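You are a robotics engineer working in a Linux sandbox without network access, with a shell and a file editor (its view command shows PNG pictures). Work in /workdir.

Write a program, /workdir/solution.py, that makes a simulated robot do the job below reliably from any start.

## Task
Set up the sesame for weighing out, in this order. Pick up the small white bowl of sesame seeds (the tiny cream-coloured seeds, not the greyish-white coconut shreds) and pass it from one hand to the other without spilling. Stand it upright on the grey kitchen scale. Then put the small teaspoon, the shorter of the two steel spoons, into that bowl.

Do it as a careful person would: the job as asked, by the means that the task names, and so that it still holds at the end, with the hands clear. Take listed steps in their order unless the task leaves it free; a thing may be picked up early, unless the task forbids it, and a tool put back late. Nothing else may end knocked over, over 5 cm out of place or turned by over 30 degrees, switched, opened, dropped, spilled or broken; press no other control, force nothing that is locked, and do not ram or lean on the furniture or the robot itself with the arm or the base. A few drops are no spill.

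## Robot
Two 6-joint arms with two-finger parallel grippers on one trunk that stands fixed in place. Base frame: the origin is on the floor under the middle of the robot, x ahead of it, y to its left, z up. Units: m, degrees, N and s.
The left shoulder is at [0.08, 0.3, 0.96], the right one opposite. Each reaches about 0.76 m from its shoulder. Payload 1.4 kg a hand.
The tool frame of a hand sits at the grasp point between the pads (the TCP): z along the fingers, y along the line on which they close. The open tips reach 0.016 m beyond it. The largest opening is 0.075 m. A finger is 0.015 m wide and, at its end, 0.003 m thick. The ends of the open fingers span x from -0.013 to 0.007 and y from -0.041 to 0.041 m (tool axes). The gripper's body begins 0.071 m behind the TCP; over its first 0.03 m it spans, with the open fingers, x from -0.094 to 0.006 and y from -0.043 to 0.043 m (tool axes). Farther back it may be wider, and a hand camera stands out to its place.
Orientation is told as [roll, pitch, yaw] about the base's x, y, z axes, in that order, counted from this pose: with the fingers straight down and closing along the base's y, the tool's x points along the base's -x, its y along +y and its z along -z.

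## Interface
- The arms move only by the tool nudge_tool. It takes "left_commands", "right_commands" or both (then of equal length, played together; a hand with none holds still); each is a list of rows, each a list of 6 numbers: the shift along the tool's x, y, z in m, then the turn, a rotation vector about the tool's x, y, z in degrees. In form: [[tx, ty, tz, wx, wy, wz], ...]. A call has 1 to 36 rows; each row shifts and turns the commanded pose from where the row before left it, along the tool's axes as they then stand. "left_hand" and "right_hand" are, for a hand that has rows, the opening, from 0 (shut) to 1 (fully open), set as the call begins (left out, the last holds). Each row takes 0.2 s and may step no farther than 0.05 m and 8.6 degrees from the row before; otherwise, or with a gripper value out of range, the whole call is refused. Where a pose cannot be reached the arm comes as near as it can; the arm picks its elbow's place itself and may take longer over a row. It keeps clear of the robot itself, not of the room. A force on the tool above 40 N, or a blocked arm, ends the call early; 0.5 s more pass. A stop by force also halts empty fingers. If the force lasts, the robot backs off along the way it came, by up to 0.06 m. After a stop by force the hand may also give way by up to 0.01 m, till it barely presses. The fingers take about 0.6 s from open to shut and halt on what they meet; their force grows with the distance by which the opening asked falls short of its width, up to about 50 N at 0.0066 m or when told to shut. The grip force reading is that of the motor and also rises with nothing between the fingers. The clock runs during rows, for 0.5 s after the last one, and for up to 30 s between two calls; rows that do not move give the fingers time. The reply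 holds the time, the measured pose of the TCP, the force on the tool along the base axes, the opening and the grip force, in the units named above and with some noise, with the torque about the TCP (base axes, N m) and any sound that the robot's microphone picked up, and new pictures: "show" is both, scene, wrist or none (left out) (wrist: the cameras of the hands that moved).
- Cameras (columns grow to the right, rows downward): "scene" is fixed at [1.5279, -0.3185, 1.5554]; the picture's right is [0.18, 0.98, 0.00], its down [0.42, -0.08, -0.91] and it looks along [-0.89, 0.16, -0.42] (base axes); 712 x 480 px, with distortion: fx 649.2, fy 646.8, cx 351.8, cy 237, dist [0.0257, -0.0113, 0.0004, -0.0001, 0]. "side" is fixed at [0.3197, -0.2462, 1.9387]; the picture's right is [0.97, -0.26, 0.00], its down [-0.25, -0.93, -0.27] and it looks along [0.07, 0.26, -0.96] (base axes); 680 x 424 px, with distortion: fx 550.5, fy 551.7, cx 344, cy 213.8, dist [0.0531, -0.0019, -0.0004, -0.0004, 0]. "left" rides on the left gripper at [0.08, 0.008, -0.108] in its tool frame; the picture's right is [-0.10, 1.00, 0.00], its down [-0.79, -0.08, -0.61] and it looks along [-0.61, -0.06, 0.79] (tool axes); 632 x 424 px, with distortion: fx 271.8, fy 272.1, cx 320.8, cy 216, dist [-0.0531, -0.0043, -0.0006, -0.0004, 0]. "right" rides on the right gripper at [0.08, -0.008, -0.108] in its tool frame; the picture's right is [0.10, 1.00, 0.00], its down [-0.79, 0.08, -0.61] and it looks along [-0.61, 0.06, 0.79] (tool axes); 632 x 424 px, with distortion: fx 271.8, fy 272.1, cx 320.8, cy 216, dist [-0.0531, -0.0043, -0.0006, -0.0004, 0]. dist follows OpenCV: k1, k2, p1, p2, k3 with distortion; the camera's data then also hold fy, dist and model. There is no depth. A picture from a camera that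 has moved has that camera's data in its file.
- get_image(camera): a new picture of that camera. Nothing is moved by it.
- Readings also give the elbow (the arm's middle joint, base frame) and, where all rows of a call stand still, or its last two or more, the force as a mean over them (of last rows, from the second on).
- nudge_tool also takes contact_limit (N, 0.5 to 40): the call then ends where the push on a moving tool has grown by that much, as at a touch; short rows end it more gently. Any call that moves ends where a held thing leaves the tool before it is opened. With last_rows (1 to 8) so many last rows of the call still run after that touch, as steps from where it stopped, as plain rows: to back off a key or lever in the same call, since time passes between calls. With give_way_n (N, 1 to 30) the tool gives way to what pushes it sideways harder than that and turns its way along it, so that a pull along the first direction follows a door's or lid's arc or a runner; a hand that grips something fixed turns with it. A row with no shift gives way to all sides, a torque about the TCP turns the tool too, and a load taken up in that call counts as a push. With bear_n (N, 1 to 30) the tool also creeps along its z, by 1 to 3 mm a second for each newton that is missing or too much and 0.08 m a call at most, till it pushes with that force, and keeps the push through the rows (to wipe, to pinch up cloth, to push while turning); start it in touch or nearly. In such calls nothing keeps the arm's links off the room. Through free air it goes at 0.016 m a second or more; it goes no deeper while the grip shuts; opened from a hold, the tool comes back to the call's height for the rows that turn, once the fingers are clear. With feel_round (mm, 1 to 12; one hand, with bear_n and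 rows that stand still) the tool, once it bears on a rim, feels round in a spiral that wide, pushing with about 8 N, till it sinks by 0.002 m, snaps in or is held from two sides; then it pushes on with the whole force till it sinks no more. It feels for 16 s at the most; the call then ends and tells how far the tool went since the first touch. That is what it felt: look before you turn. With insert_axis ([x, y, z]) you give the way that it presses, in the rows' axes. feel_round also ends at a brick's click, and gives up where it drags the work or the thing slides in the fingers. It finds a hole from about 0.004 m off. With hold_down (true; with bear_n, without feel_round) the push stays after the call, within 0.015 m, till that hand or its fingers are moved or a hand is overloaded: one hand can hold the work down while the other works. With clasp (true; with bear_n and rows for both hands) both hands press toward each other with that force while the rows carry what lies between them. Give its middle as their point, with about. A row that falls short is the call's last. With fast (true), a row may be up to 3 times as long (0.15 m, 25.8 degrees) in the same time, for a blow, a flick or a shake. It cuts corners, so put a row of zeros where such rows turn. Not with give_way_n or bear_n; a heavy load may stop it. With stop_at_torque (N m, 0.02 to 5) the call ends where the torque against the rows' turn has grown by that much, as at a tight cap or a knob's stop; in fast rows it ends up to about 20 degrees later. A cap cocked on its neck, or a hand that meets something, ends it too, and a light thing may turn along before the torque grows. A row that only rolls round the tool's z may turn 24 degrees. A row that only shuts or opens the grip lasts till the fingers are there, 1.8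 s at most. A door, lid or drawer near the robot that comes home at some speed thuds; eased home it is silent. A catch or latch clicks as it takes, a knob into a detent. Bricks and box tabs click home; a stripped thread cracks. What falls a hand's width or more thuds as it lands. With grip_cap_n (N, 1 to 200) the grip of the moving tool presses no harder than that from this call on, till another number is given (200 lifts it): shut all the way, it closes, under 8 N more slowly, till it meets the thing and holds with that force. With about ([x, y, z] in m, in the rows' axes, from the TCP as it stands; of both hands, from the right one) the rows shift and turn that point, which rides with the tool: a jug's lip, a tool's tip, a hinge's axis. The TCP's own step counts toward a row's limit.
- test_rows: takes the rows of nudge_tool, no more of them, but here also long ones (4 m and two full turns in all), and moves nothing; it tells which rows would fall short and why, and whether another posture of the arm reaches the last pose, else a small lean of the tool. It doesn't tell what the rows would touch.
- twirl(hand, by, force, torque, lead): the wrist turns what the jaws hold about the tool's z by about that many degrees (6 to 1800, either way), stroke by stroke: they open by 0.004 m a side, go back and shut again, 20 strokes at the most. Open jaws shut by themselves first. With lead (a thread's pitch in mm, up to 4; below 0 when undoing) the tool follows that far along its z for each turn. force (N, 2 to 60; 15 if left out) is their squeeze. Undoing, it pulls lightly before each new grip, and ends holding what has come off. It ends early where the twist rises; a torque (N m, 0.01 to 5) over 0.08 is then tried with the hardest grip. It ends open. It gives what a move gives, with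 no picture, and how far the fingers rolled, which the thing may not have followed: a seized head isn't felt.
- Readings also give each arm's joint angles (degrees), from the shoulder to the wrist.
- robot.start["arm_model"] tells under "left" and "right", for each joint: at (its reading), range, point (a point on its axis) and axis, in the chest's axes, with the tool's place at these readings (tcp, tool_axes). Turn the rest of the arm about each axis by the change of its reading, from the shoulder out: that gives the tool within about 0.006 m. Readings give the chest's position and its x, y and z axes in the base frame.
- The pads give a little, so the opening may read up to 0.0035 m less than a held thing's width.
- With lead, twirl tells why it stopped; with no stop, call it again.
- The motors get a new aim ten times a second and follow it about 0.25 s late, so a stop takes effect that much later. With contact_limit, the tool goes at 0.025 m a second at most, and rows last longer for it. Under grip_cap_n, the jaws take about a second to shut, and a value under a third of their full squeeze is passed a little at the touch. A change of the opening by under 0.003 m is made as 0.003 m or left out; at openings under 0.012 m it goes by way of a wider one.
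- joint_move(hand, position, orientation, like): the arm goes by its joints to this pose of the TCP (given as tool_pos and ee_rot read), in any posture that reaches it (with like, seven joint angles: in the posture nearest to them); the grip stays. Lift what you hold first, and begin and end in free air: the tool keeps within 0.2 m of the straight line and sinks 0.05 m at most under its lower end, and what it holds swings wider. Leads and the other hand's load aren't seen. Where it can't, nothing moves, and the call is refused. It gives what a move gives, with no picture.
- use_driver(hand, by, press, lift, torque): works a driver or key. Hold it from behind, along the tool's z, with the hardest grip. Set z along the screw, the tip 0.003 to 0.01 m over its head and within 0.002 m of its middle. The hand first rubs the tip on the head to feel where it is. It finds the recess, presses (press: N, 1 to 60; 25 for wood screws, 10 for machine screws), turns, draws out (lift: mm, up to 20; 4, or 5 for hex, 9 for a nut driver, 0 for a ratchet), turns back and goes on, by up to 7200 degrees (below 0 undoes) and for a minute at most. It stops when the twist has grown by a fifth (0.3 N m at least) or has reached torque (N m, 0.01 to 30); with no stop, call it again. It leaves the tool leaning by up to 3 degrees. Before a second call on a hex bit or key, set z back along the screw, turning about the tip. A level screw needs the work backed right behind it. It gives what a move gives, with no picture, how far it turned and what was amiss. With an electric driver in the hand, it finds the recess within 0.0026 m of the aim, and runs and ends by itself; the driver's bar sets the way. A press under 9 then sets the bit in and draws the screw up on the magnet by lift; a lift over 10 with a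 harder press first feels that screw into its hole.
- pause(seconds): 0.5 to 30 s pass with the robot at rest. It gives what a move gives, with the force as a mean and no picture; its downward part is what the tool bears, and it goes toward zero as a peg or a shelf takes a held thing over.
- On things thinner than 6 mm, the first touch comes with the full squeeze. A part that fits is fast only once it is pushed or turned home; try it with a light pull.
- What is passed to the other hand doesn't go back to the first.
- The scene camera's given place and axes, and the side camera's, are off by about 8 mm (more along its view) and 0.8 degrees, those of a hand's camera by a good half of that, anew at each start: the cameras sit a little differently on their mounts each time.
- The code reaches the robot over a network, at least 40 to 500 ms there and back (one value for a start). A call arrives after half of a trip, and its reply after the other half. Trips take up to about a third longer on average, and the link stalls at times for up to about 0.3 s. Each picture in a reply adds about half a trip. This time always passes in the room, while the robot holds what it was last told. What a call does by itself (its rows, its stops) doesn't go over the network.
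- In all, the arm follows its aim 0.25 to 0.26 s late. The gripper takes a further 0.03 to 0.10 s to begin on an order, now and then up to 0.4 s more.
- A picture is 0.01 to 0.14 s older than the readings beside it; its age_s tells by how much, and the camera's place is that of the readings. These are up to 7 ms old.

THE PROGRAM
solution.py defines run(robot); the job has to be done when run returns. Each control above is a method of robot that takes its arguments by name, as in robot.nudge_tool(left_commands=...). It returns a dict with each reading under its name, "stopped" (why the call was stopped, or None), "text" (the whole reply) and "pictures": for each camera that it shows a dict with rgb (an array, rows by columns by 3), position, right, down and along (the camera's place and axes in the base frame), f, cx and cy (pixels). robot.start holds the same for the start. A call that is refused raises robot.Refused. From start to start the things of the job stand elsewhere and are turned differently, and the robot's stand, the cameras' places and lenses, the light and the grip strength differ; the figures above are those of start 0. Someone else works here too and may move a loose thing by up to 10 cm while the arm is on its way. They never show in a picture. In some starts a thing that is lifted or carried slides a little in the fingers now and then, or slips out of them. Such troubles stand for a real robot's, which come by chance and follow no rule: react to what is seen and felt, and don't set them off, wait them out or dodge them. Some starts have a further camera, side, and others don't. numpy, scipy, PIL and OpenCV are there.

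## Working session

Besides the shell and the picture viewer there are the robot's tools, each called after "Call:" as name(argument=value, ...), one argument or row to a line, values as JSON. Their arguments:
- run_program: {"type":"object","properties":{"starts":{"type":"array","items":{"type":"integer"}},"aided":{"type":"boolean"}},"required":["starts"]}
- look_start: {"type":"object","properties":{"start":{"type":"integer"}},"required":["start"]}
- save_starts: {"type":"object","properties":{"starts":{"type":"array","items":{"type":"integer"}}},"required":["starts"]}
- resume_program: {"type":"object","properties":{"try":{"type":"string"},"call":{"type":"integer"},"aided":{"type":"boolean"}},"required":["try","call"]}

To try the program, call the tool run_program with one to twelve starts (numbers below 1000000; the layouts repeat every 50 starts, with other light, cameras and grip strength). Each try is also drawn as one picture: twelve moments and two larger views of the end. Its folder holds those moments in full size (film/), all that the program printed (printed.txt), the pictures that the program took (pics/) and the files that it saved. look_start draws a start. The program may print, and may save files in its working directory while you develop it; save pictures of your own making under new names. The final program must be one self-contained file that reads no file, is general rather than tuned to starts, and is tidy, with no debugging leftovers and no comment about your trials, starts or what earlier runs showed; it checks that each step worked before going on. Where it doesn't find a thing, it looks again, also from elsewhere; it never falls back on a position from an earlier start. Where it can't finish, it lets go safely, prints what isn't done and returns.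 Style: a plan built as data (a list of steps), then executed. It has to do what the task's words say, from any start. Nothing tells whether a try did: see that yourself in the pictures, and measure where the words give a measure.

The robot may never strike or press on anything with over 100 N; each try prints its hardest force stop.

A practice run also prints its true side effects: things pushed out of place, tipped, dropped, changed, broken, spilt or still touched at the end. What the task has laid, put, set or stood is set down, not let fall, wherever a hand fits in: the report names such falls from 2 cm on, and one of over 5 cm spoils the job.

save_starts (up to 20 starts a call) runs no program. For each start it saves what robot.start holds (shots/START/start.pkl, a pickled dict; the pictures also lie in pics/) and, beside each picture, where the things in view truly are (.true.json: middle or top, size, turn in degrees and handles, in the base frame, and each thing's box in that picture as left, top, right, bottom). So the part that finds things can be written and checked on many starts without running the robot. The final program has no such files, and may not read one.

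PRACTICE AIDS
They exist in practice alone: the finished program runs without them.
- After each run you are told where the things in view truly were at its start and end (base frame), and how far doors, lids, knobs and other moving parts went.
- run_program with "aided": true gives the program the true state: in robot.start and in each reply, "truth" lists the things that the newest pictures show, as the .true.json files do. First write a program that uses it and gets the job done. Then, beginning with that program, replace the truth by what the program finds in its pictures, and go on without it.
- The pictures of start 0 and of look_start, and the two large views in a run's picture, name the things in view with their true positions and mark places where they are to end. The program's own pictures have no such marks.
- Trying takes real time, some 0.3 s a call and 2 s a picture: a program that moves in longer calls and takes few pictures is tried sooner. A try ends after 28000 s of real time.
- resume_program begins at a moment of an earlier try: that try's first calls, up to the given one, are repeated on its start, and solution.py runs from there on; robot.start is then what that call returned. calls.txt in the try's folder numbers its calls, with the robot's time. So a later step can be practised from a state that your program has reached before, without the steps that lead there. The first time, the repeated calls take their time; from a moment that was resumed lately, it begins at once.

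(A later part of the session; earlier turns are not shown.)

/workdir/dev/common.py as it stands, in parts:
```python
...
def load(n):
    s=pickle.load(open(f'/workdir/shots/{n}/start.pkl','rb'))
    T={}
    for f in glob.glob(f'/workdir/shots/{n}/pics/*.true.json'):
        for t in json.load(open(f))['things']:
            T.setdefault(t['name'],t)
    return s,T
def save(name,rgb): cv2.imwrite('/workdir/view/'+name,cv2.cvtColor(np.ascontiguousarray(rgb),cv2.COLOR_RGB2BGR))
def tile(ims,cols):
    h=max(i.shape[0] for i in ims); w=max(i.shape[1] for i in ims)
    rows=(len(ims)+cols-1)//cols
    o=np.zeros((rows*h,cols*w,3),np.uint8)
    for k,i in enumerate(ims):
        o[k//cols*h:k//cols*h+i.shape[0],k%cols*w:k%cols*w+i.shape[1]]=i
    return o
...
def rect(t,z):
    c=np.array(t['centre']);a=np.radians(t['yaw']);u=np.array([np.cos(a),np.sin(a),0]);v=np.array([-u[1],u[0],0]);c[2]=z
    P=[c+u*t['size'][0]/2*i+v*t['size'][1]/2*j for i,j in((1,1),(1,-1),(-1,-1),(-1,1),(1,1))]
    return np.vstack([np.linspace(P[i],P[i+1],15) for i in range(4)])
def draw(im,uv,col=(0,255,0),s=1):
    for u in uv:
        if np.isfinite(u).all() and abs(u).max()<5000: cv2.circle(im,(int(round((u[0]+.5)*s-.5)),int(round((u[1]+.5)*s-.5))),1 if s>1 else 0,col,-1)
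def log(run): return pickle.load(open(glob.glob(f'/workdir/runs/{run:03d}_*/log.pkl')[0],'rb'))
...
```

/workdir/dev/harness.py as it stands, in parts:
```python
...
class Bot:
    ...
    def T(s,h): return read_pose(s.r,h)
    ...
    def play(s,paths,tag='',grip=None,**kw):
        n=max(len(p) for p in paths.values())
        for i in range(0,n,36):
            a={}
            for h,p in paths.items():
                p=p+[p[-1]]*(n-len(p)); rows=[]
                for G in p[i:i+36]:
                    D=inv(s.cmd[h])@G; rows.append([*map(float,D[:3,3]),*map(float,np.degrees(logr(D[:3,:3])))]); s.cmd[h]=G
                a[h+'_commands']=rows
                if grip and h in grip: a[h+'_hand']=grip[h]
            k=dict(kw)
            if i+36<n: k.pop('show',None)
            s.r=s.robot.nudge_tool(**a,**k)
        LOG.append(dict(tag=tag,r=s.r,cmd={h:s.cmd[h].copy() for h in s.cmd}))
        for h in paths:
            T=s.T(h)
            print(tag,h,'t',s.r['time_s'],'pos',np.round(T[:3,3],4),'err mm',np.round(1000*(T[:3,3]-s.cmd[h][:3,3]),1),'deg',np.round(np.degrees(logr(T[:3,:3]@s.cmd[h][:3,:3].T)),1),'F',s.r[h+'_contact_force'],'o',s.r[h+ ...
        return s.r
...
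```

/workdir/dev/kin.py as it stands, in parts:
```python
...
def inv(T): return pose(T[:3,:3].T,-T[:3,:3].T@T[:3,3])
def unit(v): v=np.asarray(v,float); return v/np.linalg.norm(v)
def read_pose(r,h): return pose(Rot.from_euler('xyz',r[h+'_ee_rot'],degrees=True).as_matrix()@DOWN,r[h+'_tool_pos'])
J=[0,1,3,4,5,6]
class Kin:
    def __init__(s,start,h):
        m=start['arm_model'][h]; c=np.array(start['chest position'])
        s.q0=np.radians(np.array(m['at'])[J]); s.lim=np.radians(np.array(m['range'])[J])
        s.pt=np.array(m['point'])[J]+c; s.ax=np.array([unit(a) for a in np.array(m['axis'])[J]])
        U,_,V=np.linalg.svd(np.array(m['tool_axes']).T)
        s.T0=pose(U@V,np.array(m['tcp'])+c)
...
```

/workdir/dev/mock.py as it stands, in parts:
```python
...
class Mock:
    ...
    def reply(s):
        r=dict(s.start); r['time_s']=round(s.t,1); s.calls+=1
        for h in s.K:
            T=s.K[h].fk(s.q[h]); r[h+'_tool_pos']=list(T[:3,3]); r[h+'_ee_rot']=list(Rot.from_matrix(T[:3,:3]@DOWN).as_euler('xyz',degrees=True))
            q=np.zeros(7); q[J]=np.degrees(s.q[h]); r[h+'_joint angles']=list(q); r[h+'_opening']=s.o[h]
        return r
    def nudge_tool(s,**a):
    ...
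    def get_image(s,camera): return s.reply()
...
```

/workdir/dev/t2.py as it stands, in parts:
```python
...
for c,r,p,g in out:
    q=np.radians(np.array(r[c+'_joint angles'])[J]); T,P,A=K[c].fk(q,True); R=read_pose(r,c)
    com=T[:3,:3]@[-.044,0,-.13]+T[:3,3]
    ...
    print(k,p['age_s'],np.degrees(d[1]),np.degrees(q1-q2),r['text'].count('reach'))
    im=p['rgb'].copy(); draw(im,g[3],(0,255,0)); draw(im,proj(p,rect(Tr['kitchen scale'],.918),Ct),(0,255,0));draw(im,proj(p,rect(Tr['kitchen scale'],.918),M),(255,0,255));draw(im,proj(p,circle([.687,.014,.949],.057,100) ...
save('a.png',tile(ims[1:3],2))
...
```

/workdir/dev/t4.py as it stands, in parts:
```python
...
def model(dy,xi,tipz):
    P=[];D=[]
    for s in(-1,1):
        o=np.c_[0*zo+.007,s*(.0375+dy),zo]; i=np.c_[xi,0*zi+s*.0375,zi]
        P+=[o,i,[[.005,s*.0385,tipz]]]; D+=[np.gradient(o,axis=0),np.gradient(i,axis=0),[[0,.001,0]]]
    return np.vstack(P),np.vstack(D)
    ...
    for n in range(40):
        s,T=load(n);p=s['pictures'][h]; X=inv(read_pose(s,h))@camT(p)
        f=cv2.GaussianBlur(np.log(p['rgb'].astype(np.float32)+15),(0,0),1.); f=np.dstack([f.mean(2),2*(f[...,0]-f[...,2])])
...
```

View /workdir/view/a.png

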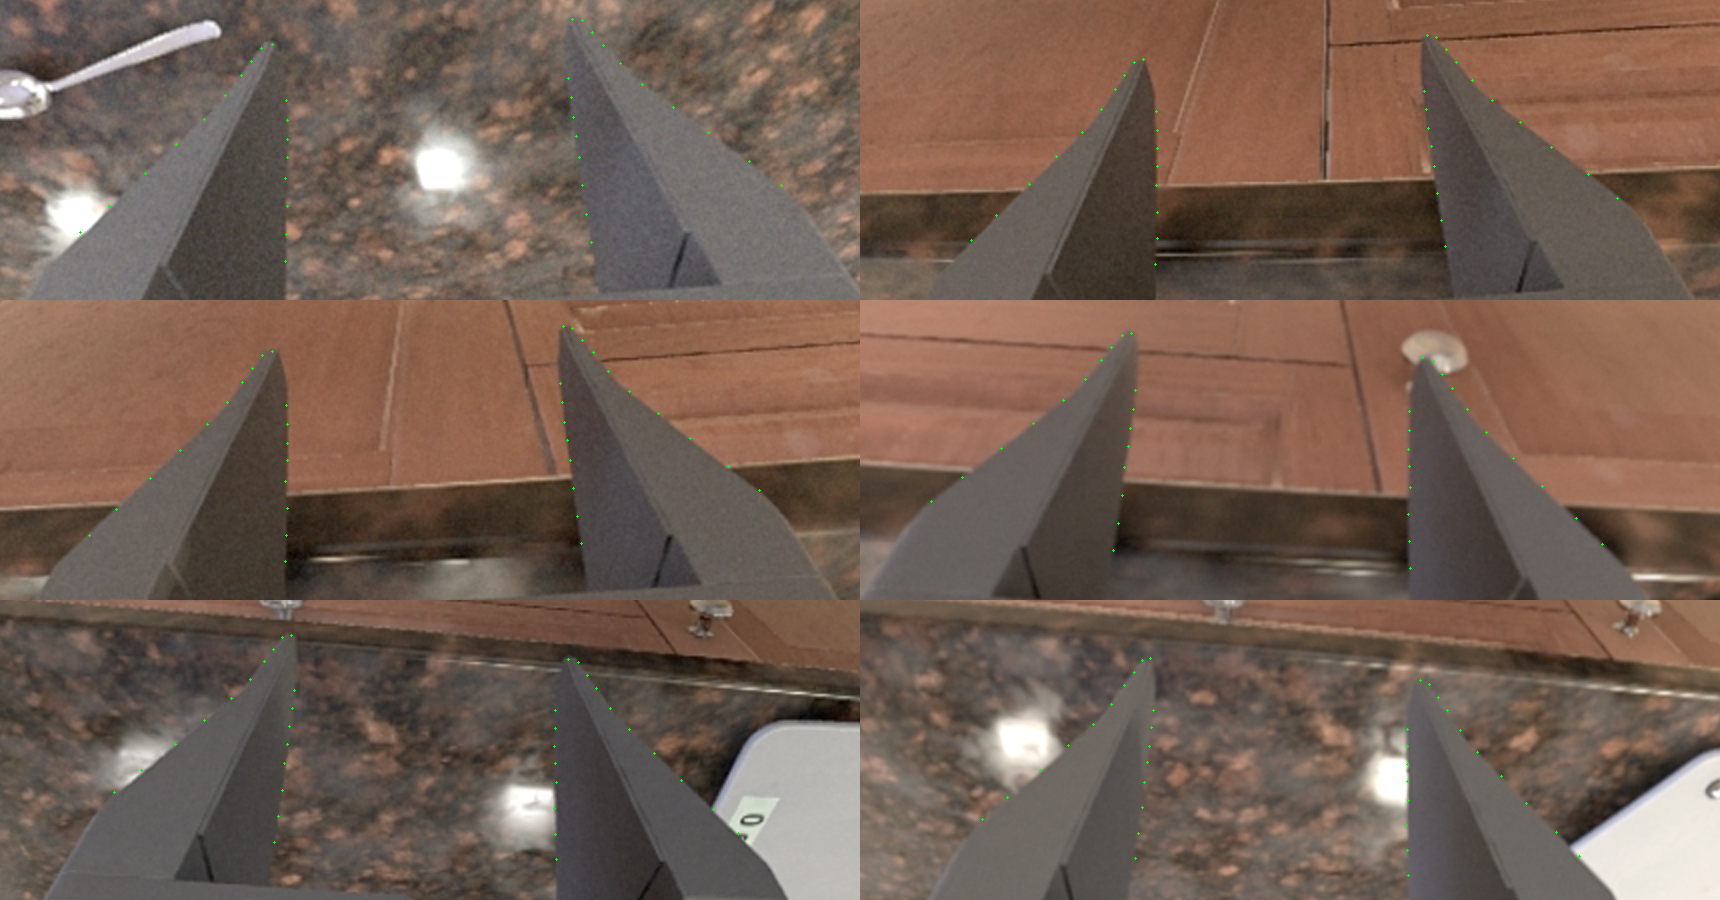

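```bash
mkdir -p /workdir/dev/src; cd /workdir/dev/src; cat > 00_head.py <<'EOF'
"""Set up the sesame for weighing: hand the bowl over, stand it on the scale, add the teaspoon.

The arms' own readings are some degrees off, so the hand cameras first map the stone pattern of
the counter. Matching later pictures to that map tells where a hand really is. All lengths are in
metres and all poses are 4 x 4 matrices in the base frame unless stated otherwise.
"""
from dataclasses import dataclass
from itertools import combinations

import cv2
import numpy as np
from scipy.ndimage import map_coordinates
from scipy.optimize import least_squares
from scipy.spatial.transform import Rotation

COUNTER = 0.900          # height of the worktop
BOWL_RADIUS = 0.0570
BOWL_HEIGHT = 0.0485
WALL_LEAN = 27.0         # degrees by which the bowl's wall leans out at the rim
SCALE_SIZE = (0.17, 0.22)
SCALE_HEIGHT = 0.018
SPOON_LENGTH = 0.14
MAX_OPENING = 0.075
HANDS = {"left": 1, "right": -1}
UP = np.array([0.0, 0.0, 1.0])
FINGERS_DOWN = np.diag([-1.0, 1.0, -1.0])


class Trouble(Exception):
    """A step did not work out."""


# ---------------------------------------------------------------- geometry

def pose(rotation, position):
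    position = np.asarray(position, float)
    out = np.zeros(np.broadcast_shapes(rotation.shape[:-2], position.shape[:-1]) + (4, 4))
    out[..., :3, :3], out[..., :3, 3], out[..., 3, 3] = rotation, position, 1.0
    return out


def inverse(frame):
    return np.linalg.inv(frame)


def turn(vector):
    return Rotation.from_rotvec(vector).as_matrix()


def turn_vector(rotation):
    return Rotation.from_matrix(rotation).as_rotvec()


def unit(vector):
    return vector / np.linalg.norm(vector, axis=-1, keepdims=True)


def length(vector):
    return np.linalg.norm(vector, axis=-1)


def heading(angle):
    """Level unit vectors at these angles (radians) from the base's x."""
    return np.stack([np.cos(angle), np.sin(angle), 0.0 * angle], axis=-1)


def placed(frame, points):
    """Points of a frame, or of many frames, in the frame's parent."""
    return points @ np.swapaxes(frame[..., :3, :3], -1, -2) + frame[..., None, :3, 3]


def shifted(frame, shift):
    return pose(frame[..., :3, :3], frame[..., :3, 3] + shift)


def nudged(frame, change):
    """The frame shifted by change[:3] and turned about its origin by change[3:]."""
    return pose(turn(change[3:]) @ frame[:3, :3], frame[:3, 3] + change[:3])


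def difference(goal, frame):
    """The change that takes frame to goal (see nudged)."""
    spin = turn_vector(goal[..., :3, :3] @ np.swapaxes(frame[..., :3, :3], -1, -2))
    return np.concatenate([goal[..., :3, 3] - frame[..., :3, 3], spin], axis=-1)


def from_axes(axes, position):
    left, _, right = np.linalg.svd(np.array(axes, float).T)
    return pose(left @ right, position)


def combos(*values):
    """All combinations of the given values, one flat array for each."""
    return [grid.ravel() for grid in np.meshgrid(*values, indexing="ij")]


def blur(image, sigma):
    return cv2.GaussianBlur(image.astype(np.float32), (0, 0), sigma)


def sample(image, pixels):
    return map_coordinates(image, [pixels[..., 1], pixels[..., 0]], order=1, mode="nearest")


EOF
cat > 10_arm.py <<'EOF'
# ---------------------------------------------------------------- arms

class Chain:
    """Kinematics of one arm; every method takes many postures at once."""
    USED = [0, 1, 3, 4, 5, 6]

    def __init__(self, model, chest):
        self.zero = np.radians(model["at"])[self.USED]
        self.low, self.high = np.radians(model["range"])[self.USED].T
        self.low[2] = np.radians(22.0)  # the elbow never straightens
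        self.points = np.array(model["point"])[self.USED] + chest
        self.axes = unit(np.array(model["axis"])[self.USED])
        self.tool = from_axes(model["tool_axes"], np.array(model["tcp"]) + chest)
        self.skews = [np.cross(np.eye(3), axis) for axis in self.axes]

    def links(self, joints):
        """The tool's pose, and a point on each joint's axis and that axis."""
        frame = np.broadcast_to(np.eye(4), joints.shape[:-1] + (4, 4))
        points, axes = [], []
        for index, (point, axis, skew) in enumerate(zip(self.points, self.axes, self.skews)):
            points.append(frame[..., :3, :3] @ point + frame[..., :3, 3])
            axes.append(frame[..., :3, :3] @ axis)
            angle = (joints[..., index] - self.zero[index])[..., None, None]
            spin = np.eye(3) + np.sin(angle) * skew + (1 - np.cos(angle)) * (skew @ skew)
            frame = frame @ pose(spin, point - spin @ point)
        return frame @ self.tool, np.stack(points, -2), np.stack(axes, -2)

    def forward(self, joints):
        return self.links(joints)[0]

    def solve(self, goals, seed, rounds=30):
        """Joints for these tool poses, and whether they reach them."""
        joints = np.broadcast_to(seed, goals.shape[:-2] + (6,)).copy()
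        weight = np.array([1, 1, 1, 0.2, 0.2, 0.2])
        for _ in range(rounds):
            tool, points, axes = self.links(joints)
            error = difference(goals, tool) * weight
            moves = np.cross(axes, tool[..., None, :3, 3] - points)
            jacobian = np.concatenate([moves, axes], axis=-1) * weight
            normal = jacobian @ np.swapaxes(jacobian, -1, -2) + 1e-4 * np.eye(6)
            step = np.linalg.solve(normal, jacobian @ error[..., None])[..., 0]
            step *= 0.4 / np.maximum(0.4, np.abs(step).max(axis=-1, keepdims=True))
            joints = np.clip(joints + step, self.low, self.high)
        return joints, length(difference(goals, self.forward(joints)) * weight) < 5e-4


class Arm:
    """One arm: where it really is, and how to command it there."""
    ROW_SHIFT, ROW_TURN, MAX_ROWS = 0.04, np.radians(7.0), 36

    def __init__(self, robot, name):
        self.robot, self.name, self.side = robot, name, HANDS[name]
        self.chain = Chain(robot.start["arm_model"][name], np.array(robot.start["chest position"]))
        self.offsets = np.zeros(6)  # real joint angles less the readings
        self.lead = np.zeros(6)     # how far the command runs ahead of the joints
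        self.eye = None             # the camera in the tool's frame
        self.read(robot.start)
        self.command = self.reading

    def read(self, reply):
        angles = Rotation.from_euler("xyz", reply[self.name + "_ee_rot"], degrees=True)
        self.reading = pose(angles.as_matrix() @ FINGERS_DOWN, reply[self.name + "_tool_pos"])
        rough = np.radians(reply[self.name + "_joint angles"])[Chain.USED]
        self.read_joints = self.chain.solve(self.reading, rough, rounds=2)[0]
        self.opening = reply[self.name + "_opening"]
        self.reply = reply

    @property
    def joints(self):
        return self.read_joints + self.offsets

    @property
    def pose(self):
        return self.chain.forward(self.joints)

    def solve(self, goals, seed=None):
        """Real joints for these poses, and the room (radians) that they leave to the joints' ends."""
        seed = self.joints if seed is None else seed
        joints, reached = self.chain.solve(goals, seed)
        return joints, np.where(reached, self.room(joints), -1.0)

    def room(self, joints):
        rooms = [np.minimum(angles - self.chain.low, self.chain.high - angles)
                 for angles in (joints, joints - self.offsets)]
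        return np.minimum(*rooms).min(axis=-1)

    def play(self, path, speed=0.2, opening=None, **options):
        """Follow a path of real joint angles, starting and ending gently. True if nothing stopped it."""
        path = np.atleast_2d(path) - self.offsets + self.lead
        first = self.chain.solve(self.command, self.read_joints, rounds=5)[0]
        path = np.clip(np.vstack([first, path]), self.chain.low, self.chain.high - 0.005)
        marks = np.linspace(0, len(path) - 1, 8 * len(path))
        dense = np.stack([np.interp(marks, np.arange(len(path)), joint) for joint in path.T], axis=-1)
        tools = self.chain.forward(dense)
        steps = difference(tools[1:], tools[:-1])
        share = min(1.0, 0.2 * speed / self.ROW_SHIFT)
        cost = np.max([length(steps[:, :3]) / self.ROW_SHIFT, length(steps[:, 3:]) / self.ROW_TURN,
                       np.abs(np.diff(dense, axis=0)).max(axis=1) / 0.2], axis=0) / share
        progress = np.concatenate([[0.0], np.cumsum(cost + 1e-9)])
        count = int(np.ceil(progress[-1] * np.pi / 2)) + 1
        stops = progress[-1] * (1 - np.cos(np.pi * np.arange(1, count + 1) / count)) / 2
        aims = self.chain.forward(np.stack([np.interp(stops, progress, joint) for joint in dense.T], axis=-1))
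        if opening is not None:
            options[self.name + "_hand"] = opening / MAX_OPENING
        return all(self.send(aims[row:row + self.MAX_ROWS], options) for row in range(0, count, self.MAX_ROWS))

    def send(self, aims, options):
        steps = inverse(np.concatenate([self.command[None], aims[:-1]])) @ aims
        rows = np.hstack([steps[:, :3, 3], np.degrees(turn_vector(steps[:, :3, :3]))])
        self.read(self.robot.nudge_tool(**{self.name + "_commands": rows.tolist()}, **options))
        if self.reply["stopped"] or "out of reach" in self.reply["text"]:
            self.command, self.lead = self.reading, np.zeros(6)
            return False
        self.command = aims[-1]
        return True

    def line(self, *goals):
        """Joints along straight lines from here through the goals."""
        poses, last = [], self.pose
        for goal in goals:
            change = difference(goal, last)
            count = 2 + int(length(change[:3]) / 0.01 + length(change[3:]) / 0.05)
            poses += [nudged(last, change * part) for part in np.linspace(0, 1, count)[1:]]
            last = goal
        path = [self.joints]
        for goal in poses:
            joints, reached = self.chain.solve(goal, path[-1], rounds=8)
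            if not reached and length(difference(goal, self.chain.forward(joints))[:3]) > 0.003:
                raise Trouble(f"the {self.name} arm cannot reach along its way")
            path.append(joints)
        return np.array(path[1:])

    def glide(self, *goals, speed=0.1, **options):
        if not self.play(self.line(*goals), speed, **options):
            raise Trouble(f"the {self.name} arm was stopped: {self.reply['stopped'] or 'out of reach'}")

    def settle(self, goal, within=0.001):
        """Lead the command on until the joints, which stick, have brought the tool to the goal."""
        joints = self.chain.solve(goal, self.joints)[0]
        for _ in range(5):
            error = difference(goal, self.pose)
            if length(error[:3]) < within and length(error[3:]) < 0.015:
                break
            self.lead = np.clip(self.lead + 0.8 * (joints - self.joints), -0.04, 0.04)
            self.play(joints, speed=0.05)

    def grip(self, opening, **options):
        self.send(np.array([self.command] * 5), {self.name + "_hand": opening / MAX_OPENING, **options})

    def snap(self):
        """A new picture from this hand's camera."""
        picture = self.robot.get_image(camera=self.name)["pictures"][self.name]
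        return View(picture, self)


EOF
cat > 20_view.py <<'EOF'
# ---------------------------------------------------------------- pictures

# A finger's outline: its outer edge as (z, thickness), its inner face's far edge as (z, x).
FINGER_FRONT = 0.008
FINGER_OUTER = np.array([[11, 2.2], [5, 3.3], [-1, 4.3], [-9, 5.7], [-17, 8.0], [-25, 11.3], [-33, 14.6],
                         [-41, 18.2], [-47, 20.7]]) / 1000
FINGER_INNER = np.array([[11, -8.6], [7, -12.0], [3, -15.4], [-1, -18.3], [-6, -21.0], [-11, -26.0],
                         [-17, -30.0], [-23, -33.1]]) / 1000


def finger_edges(opening):
    """Polylines in the tool's frame along the edges of both fingers."""
    edges = []
    for sign in (-1, 1):
        face = sign * opening / 2
        edges.append(np.array([[FINGER_FRONT, face + sign * thick, z] for z, thick in FINGER_OUTER]))
        edges.append(np.array([[x, face, z] for z, x in FINGER_INNER]))
        edges.append(np.array([[0.006, face + sign * y, 0.0157] for y in (0.0008, 0.0012)]))
    return edges


class View:
    """A picture from a hand's camera, with the camera's pose."""

    def __init__(self, picture, arm):
        self.rgb, self.arm = np.asarray(picture["rgb"]), arm
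        self.read_joints, self.opening = arm.read_joints, arm.opening
        self.focal = np.array([picture["f"], picture.get("fy", picture["f"])])
        self.centre = np.array([picture["cx"], picture["cy"]])
        self.distortion = np.array(picture.get("dist", np.zeros(5)), float)
        self.size = np.array(self.rgb.shape[1::-1])
        if arm.eye is None:
            stated = from_axes([picture["right"], picture["down"], picture["along"]], picture["position"])
            arm.eye = inverse(arm.reading) @ stated
        self.pose = arm.pose @ arm.eye
        self.free = self.free_of_hand()

    def project(self, points, camera=None):
        """Pixels of these points; points out of the camera's field land far outside the picture."""
        local = placed(inverse(self.pose if camera is None else camera), points)
        x, y = np.moveaxis(local[..., :2] / np.maximum(local[..., 2:], 1e-4), -1, 0)
        k1, k2, p1, p2, k3 = self.distortion
        r2 = np.minimum(x * x + y * y, 3.0)
        radial = 1 + r2 * (k1 + r2 * (k2 + r2 * k3))
        u = x * radial + 2 * p1 * np.clip(x * y, -2, 2) + p2 * (r2 + 2 * np.minimum(x * x, 3))
        v = y * radial + 2 * p2 * np.clip(x * y, -2, 2) + p1 * (r2 + 2 * np.minimum(y * y, 3))
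        return np.clip(np.stack([u, v], axis=-1) * self.focal + self.centre, -3000, 3000)

    def free_of_hand(self):
        """Mask of the pixels that the hand itself does not cover."""
        covered = np.zeros(self.rgb.shape[:2], np.uint8)
        edges, half = finger_edges(self.opening), self.opening / 2
        parts = [np.column_stack(combos([0.008, -0.09], [-0.062, 0.062], [-0.062, -0.11]))]
        for sign, finger in ((-1, edges[:3]), (1, edges[3:])):
            root = combos([0.008, -0.07], [sign * half, sign * (half + 0.023)], [-0.05, -0.07])
            parts.append(np.vstack(finger + [np.column_stack(root)]))
        for part in parts:
            outline = cv2.convexHull(self.project(part, self.arm.eye).astype(np.int32))
            cv2.fillConvexPoly(covered, outline, 1)
        covered[[0, -1], :] = covered[:, [0, -1]] = 0
        free = cv2.dilate(covered, np.ones((9, 9), np.uint8)) == 0
        free[[0, -1], :] = free[:, [0, -1]] = False
        return free

    def shows(self, pixels):
        column, row = np.moveaxis(np.clip(np.rint(pixels), 0, self.size - 1).astype(int), -1, 0)
        return self.free[row, column]

    def detail(self, points, camera=None):
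        """The length on a level surface that one pixel covers at these points, at its worst."""
        local = placed(inverse(self.pose if camera is None else camera), points)
        drop = (self.pose if camera is None else camera)[..., None, 2, 3] - points[..., 2]
        return length(local) * np.abs(local[..., 2]) / np.maximum(drop, 1e-3) / self.focal[0]

    def flatten(self, points):
        """The picture's colours at a grid of points, and where these are in view."""
        pixels = self.project(points).astype(np.float32)
        colours = cv2.remap(blur(self.rgb, 0.5), pixels[..., 0], pixels[..., 1], cv2.INTER_LINEAR)
        return colours, self.shows(pixels)


def find_fingers(arm, views):
    """Correct the camera's place on the hand, so that the open fingers' outline fits the pictures."""
    tensor = 0.0
    for view in views:
        shade = blur(np.log(view.rgb + 15.0), 1.0)
        shade = np.dstack([shade.mean(axis=2), 2 * (shade[..., 0] - shade[..., 2])])
        across, down = cv2.Sobel(shade, -1, 1, 0), cv2.Sobel(shade, -1, 0, 1)
        parts = np.stack([(across * across).sum(2), (across * down).sum(2), (down * down).sum(2)])
        tensor = tensor + parts / (parts[0] + parts[2] + 0.02) ** 0.75
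    edges = finger_edges(MAX_OPENING)
    points = np.vstack(edges)
    ahead = points + 0.1 * np.vstack([np.gradient(edge, axis=0) for edge in edges])
    dx, dy = unit(views[0].project(ahead, arm.eye) - views[0].project(points, arm.eye)).T
    best = np.zeros(3)
    for reach, count in ((0.013, 27), (0.0012, 9)):
        shifts = best + np.column_stack(combos(*[np.linspace(-reach, reach, count)] * 3))
        pixels = views[0].project(points + shifts[:, None], arm.eye)
        xx, xy, yy = (sample(part, pixels) for part in tensor)
        best = shifts[(xx * dy * dy - 2 * xy * dx * dy + yy * dx * dx).mean(axis=1).argmax()]
    arm.eye = shifted(arm.eye, -best)
    for view in views:
        view.free = view.free_of_hand()


EOF
cat > 30_map.py <<'EOF'
# ---------------------------------------------------------------- the counter's pattern as a map

class CounterMap:
    """The stone pattern seen from above; it calibrates the arms and locates later pictures."""
    CELL = 0.0015
    CORNER = np.array([0.25, -0.66])
    SHAPE = (480, 880)

    def __init__(self):
        self.views = []
        self.pattern = self.known = None

    @classmethod
    def points(cls, cells, height=COUNTER):
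        flat = cls.CORNER + cls.CELL * np.asarray(cells)
        return np.concatenate([flat, np.full(flat.shape[:-1] + (1,), height)], axis=-1)

    @classmethod
    def grid(cls, height=COUNTER):
        return cls.points(np.moveaxis(np.indices(cls.SHAPE), 0, -1), height)

    def pattern_of(self, view):
        """The view's stone pattern at even contrast, and how much each cell of it is worth."""
        grid = self.grid()
        colours, seen = view.flatten(grid)
        detail = view.detail(grid)
        seen &= detail < 0.0045
        if not seen.any():
            return np.zeros(self.SHAPE, np.float32), np.zeros(self.SHAPE)
        grey = colours.mean(axis=2)
        seen &= blur(grey, 1.0) < 2.2 * np.percentile(grey[seen], 25) + 35
        seen = cv2.erode(seen.astype(np.float32), np.ones((5, 5), np.uint8))

        def mean(image, sigma):
            return blur(image * seen, sigma) / (blur(seen, sigma) + 1e-3)

        redness = colours[..., 0] - 0.5 * colours[..., 2]
        pattern = mean(redness, 0.8) - mean(redness, 5.0)
        return seen * pattern / np.sqrt(mean(pattern ** 2, 10.0) + 1), seen / (detail + 0.001) ** 3

    @staticmethod
    def match(pattern, worth, other, other_worth, search, step):
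        """Cells of one pattern, and where the patches round them lie in the other."""
        half = 11
        side = 2 * half + 1
        filled = cv2.blur((worth > 0).astype(np.float32), (side, side)) > 0.8
        filled &= cv2.blur((other_worth > 0).astype(np.float32), (side + search, side + search)) > 0.4
        margin = half + search
        other = np.pad(other, margin)
        pairs = []
        for row, column in step * np.argwhere(filled[::step, ::step]):
            patch = pattern[max(row - half, 0):row + half + 1, max(column - half, 0):column + half + 1]
            if patch.shape != (side, side):
                continue
            window = other[row:row + 2 * margin + 1, column:column + 2 * margin + 1]
            scores = cv2.matchTemplate(window, patch, cv2.TM_CCORR) / (np.linalg.norm(patch) * side + 1e-6)
            _, best, _, (b, a) = cv2.minMaxLoc(scores)
            if best > 0.4 and 0 < a < 2 * search and 0 < b < 2 * search:
                lines = (scores[a - 1:a + 2, b], scores[a, b - 1:b + 2])
                da, db = ((low - high) / (2 * (low - 2 * top + high) - 1e-9) for low, top, high in lines)
                pairs.append((row, column, row + a + da - search, column + b + db - search))
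        pairs = np.array(pairs).reshape(-1, 4)
        if len(pairs) >= 12:
            _, agree = cv2.findHomography(pairs[:, :2], pairs[:, 2:], cv2.RANSAC, 1.5)
            if agree is not None and agree.sum() >= max(12, 0.2 * len(pairs)):
                return pairs[agree.ravel() > 0]
        return pairs[:0]

    def rays(self, view, cells):
        return unit(placed(inverse(view.pose), self.points(cells)))

    def build(self, views):
        """Fit the arms' joint offsets and the views' poses so that the views' patterns agree."""
        self.views = views
        arms = list(dict.fromkeys(view.arm for view in views))
        eyes = [arm.eye for arm in arms]
        spread = np.concatenate([np.tile([0.04] * 6 + [0.001] * 3 + [0.008] * 3, len(arms)),
                                 np.tile([0.0008] * 3 + [0.0025] * 3, len(views))])
        split = 12 * len(arms)
        state = np.zeros(len(spread))
        state[:split].reshape(-1, 12)[:, :6] = [arm.offsets / 0.04 for arm in arms]

        def apply(state):
            values = state * spread
            for arm, eye, own in zip(arms, eyes, values[:split].reshape(-1, 12)):
                arm.offsets, arm.eye = own[:6], pose(turn(own[9:]), own[6:9]) @ eye
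            for arm in arms:
                mine = [index for index, view in enumerate(views) if view.arm is arm]
                cameras = arm.chain.forward(np.array([views[i].read_joints for i in mine]) + arm.offsets) @ arm.eye
                for index, camera in zip(mine, cameras):
                    views[index].pose = nudged(camera, values[split + 6 * index:][:6])

        def errors(state, links):
            apply(state)
            out = [0.5 * state[:split], 0.5 * state[split:]]
            for one, rays, other, other_rays in links:
                rays = rays @ one.pose[:3, :3].T
                points = one.pose[:3, 3] + rays * (COUNTER - one.pose[2, 3]) / rays[:, 2:]
                out.append(one.focal[0] * (unit(placed(inverse(other.pose), points)) - other_rays).ravel())
            return np.concatenate(out)

        apply(state)
        for search in (50, 25, 5):
            patterns = {view: self.pattern_of(view) for view in views}
            links = []
            for one, other in combinations(views, 2):
                pairs = self.match(*patterns[one], *patterns[other], search, 12)
                pairs = pairs[::1 + len(pairs) // 60]
                if len(pairs):
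                    links.append((one, self.rays(one, pairs[:, :2]), other, self.rays(other, pairs[:, 2:])))
            if not links:
                raise Trouble("the counter's pattern cannot be made out")
            state = least_squares(errors, state, args=(links,), loss="soft_l1", max_nfev=25).x
            apply(state)
        linked = {view for link in links for view in link[::2]}
        patterns, worths = np.array([self.pattern_of(view) for view in linked]).swapaxes(0, 1)
        self.known = worths.sum(axis=0)
        self.pattern = ((patterns * worths).sum(axis=0) / (self.known + 1e-9)).astype(np.float32)
        return linked

    def locate(self, view):
        """Refine a view's pose against the map. True if enough of the pattern was found."""
        guess = view.pose
        spread = np.array([0.004] * 3 + [0.015] * 3)
        state = np.zeros(6)

        def errors(state, rays, points):
            seen = unit(placed(inverse(nudged(guess, state * spread)), points))
            return np.concatenate([state, view.focal[0] * (seen - rays).ravel()])

        for search in (20, 4):
            pairs = self.match(*self.pattern_of(view), self.pattern, self.known, search, 7)
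            if len(pairs) < 25:
                view.pose = guess
                return False
            given = (self.rays(view, pairs[:, :2]), self.points(pairs[:, 2:]))
            state = least_squares(errors, state, args=given, loss="soft_l1", max_nfev=25).x
            view.pose = nudged(guess, state * spread)
        view.matches = len(pairs)
        return True


EOF
cd ..; cat > lib.py <<'EOF'
import glob,types,sys
import common
def build(extra=''):
    src=''.join(open(f).read() for f in sorted(glob.glob('/workdir/dev/src/*.py')))+extra
    m=types.ModuleType('sol'); sys.modules['sol']=m; exec(compile(src,'sol','exec'),m.__dict__); return m
class Stub:
    def __init__(s,start): s.start=start
EOF
cat > t5.py <<'EOF'
from common import *; import lib,time
np.set_printoptions(precision=2,suppress=True,linewidth=170)
S=lib.build(); L=log(5); rb=lib.Stub(L[0]['r']); arms={h:S.Arm(rb,h) for h in S.HANDS}
V={h:[] for h in arms}
for e in L:
    if e['tag']=='cal':
        for c,p in e['r']['pictures'].items(): arms[c].read(e['r']); V[c].append(S.View(p,arms[c]))
t=time.time()
for h in arms:
    e=arms[h].eye; S.find_fingers(arms[h],V[h][:5]); print((arms[h].eye-e)[:3,3]*1e3)
print(time.time()-t)
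use=[V['left'][i] for i in(0,3,4,5,8)]+[V['right'][i] for i in(1,2,4,7,10)]
M=S.CounterMap(); print(len(M.build(use)),time.time()-t)
for h in arms:
    a=arms[h]; print(np.degrees(a.offsets))
    for v in V[h]:
        g=a.chain.forward(v.read_joints+a.offsets)@a.eye; v.pose=g; t=time.time(); ok=M.locate(v); d=S.difference(v.pose@inv(a.eye),g@inv(a.eye))
        print(h,v in use,ok,getattr(v,'matches',0),d[:3]*1e3,np.degrees(d[3:]),round(time.time()-t,1))
G=M.grid(.918); acc=0;w=0
for v in use:
    c,s=v.flatten(G); k=s/v.detail(G)**4; acc=acc+c*k[...,None]; w=w+k
im=(acc/(w[...,None]+1e-9)).astype(np.uint8); s,T=load(6)
draw(im,((rect(T['kitchen scale'],0)[:,:2]-M.CORNER)/M.CELL)[:,::-1])
save('a.png',tile([im,np.repeat(np.clip(128+50*M.pattern,0,255).astype(np.uint8)[...,None],3,2),use[0].rgb*use[0].free[...,None]+(~use[0].free[...,None])*(use[0].rgb//2+np.uint8(60))],2))
EOF
timeout 500 python3 t5.py
```

```text
[-1.4  1.3 -0.2]
[-1.3  1.3  0.6]
0.548398494720459
10 12.646286487579346
[-2.   -0.38  1.14  4.3  -1.03 -1.38]
left True True 1618 [0.55 0.51 1.14] [-0.06 -0.01  0.07] 0.5
left False True 652 [-2.68  2.45 -1.78] [ 0.3 -0.   0.3] 0.3
left False True 581 [-2.66  1.85 -2.  ] [0.21 0.03 0.18] 0.3
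left True True 842 [ 0.16  0.39 -0.1 ] [ 0.05  0.05 -0.04] 0.4
left True True 780 [-0.33 -0.55  0.13] [-0.01 -0.07 -0.01] 0.4
left True True 1589 [ 0.27 -0.22 -0.05] [-0.15  0.07 -0.06] 0.5
left False True 532 [ 0.78  1.27 -0.75] [-0.2   0.21  0.22] 0.3
left False True 1153 [ 0.42 -1.49  0.41] [ 0.21 -0.   -0.16] 0.5
left True True 1436 [-0.98  0.39 -0.8 ] [ 0.15 -0.03  0.06] 0.5
left False True 1158 [-0.97 -0.85  0.12] [ 0.44 -0.1  -0.14] 0.5
left False True 575 [-5.9  -0.82 -6.65] [-0.19  0.6  -0.07] 0.3
left False True 691 [ 7.2  -2.33 18.25] [-1.72 -3.07  0.12] 0.4
left False True 840 [ 0.43 -2.35 -0.34] [ 0.11  0.38 -0.1 ] 0.4
[ 0.97 -0.34  0.6   1.28  0.21  1.23]
right False True 519 [-0.82  2.19 -1.41] [-0.27 -0.31  0.4 ] 0.3
right True True 1052 [0.53 0.6  0.66] [-0.04  0.06  0.12] 0.5
right True True 1536 [ 0.44 -0.17  0.02] [-0.   -0.07  0.01] 0.6
right False True 563 [2.32 1.08 0.67] [-0.05  0.3   0.08] 0.3
right True True 430 [-0.11  0.38 -0.22] [-0.03  0.04 -0.03] 0.3
right False True 1037 [-1.32  0.22 -0.97] [-0.21  0.03  0.12] 0.4
right False True 846 [-0.63  1.33 -0.03] [0.27 0.03 0.24] 0.4
right True True 1343 [ 0.12  0.33 -0.32] [-0.06  0.02 -0.  ] 0.5
right False True 911 [0.63 2.2  0.19] [0.37 0.08 0.19] 0.4
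right False True 379 [ 1.11 -0.61  2.11] [-0.03  0.5   0.04] 0.3
right True True 1173 [-0.22 -1.46  0.33] [ 0.03  0.12 -0.05] 0.5
right False True 1489 [-0.53  0.02  0.17] [-0.03  0.05  0.01] 0.6
right False True 1000 [-0.01  1.77 -0.08] [0.12 0.19 0.21] 0.4
```

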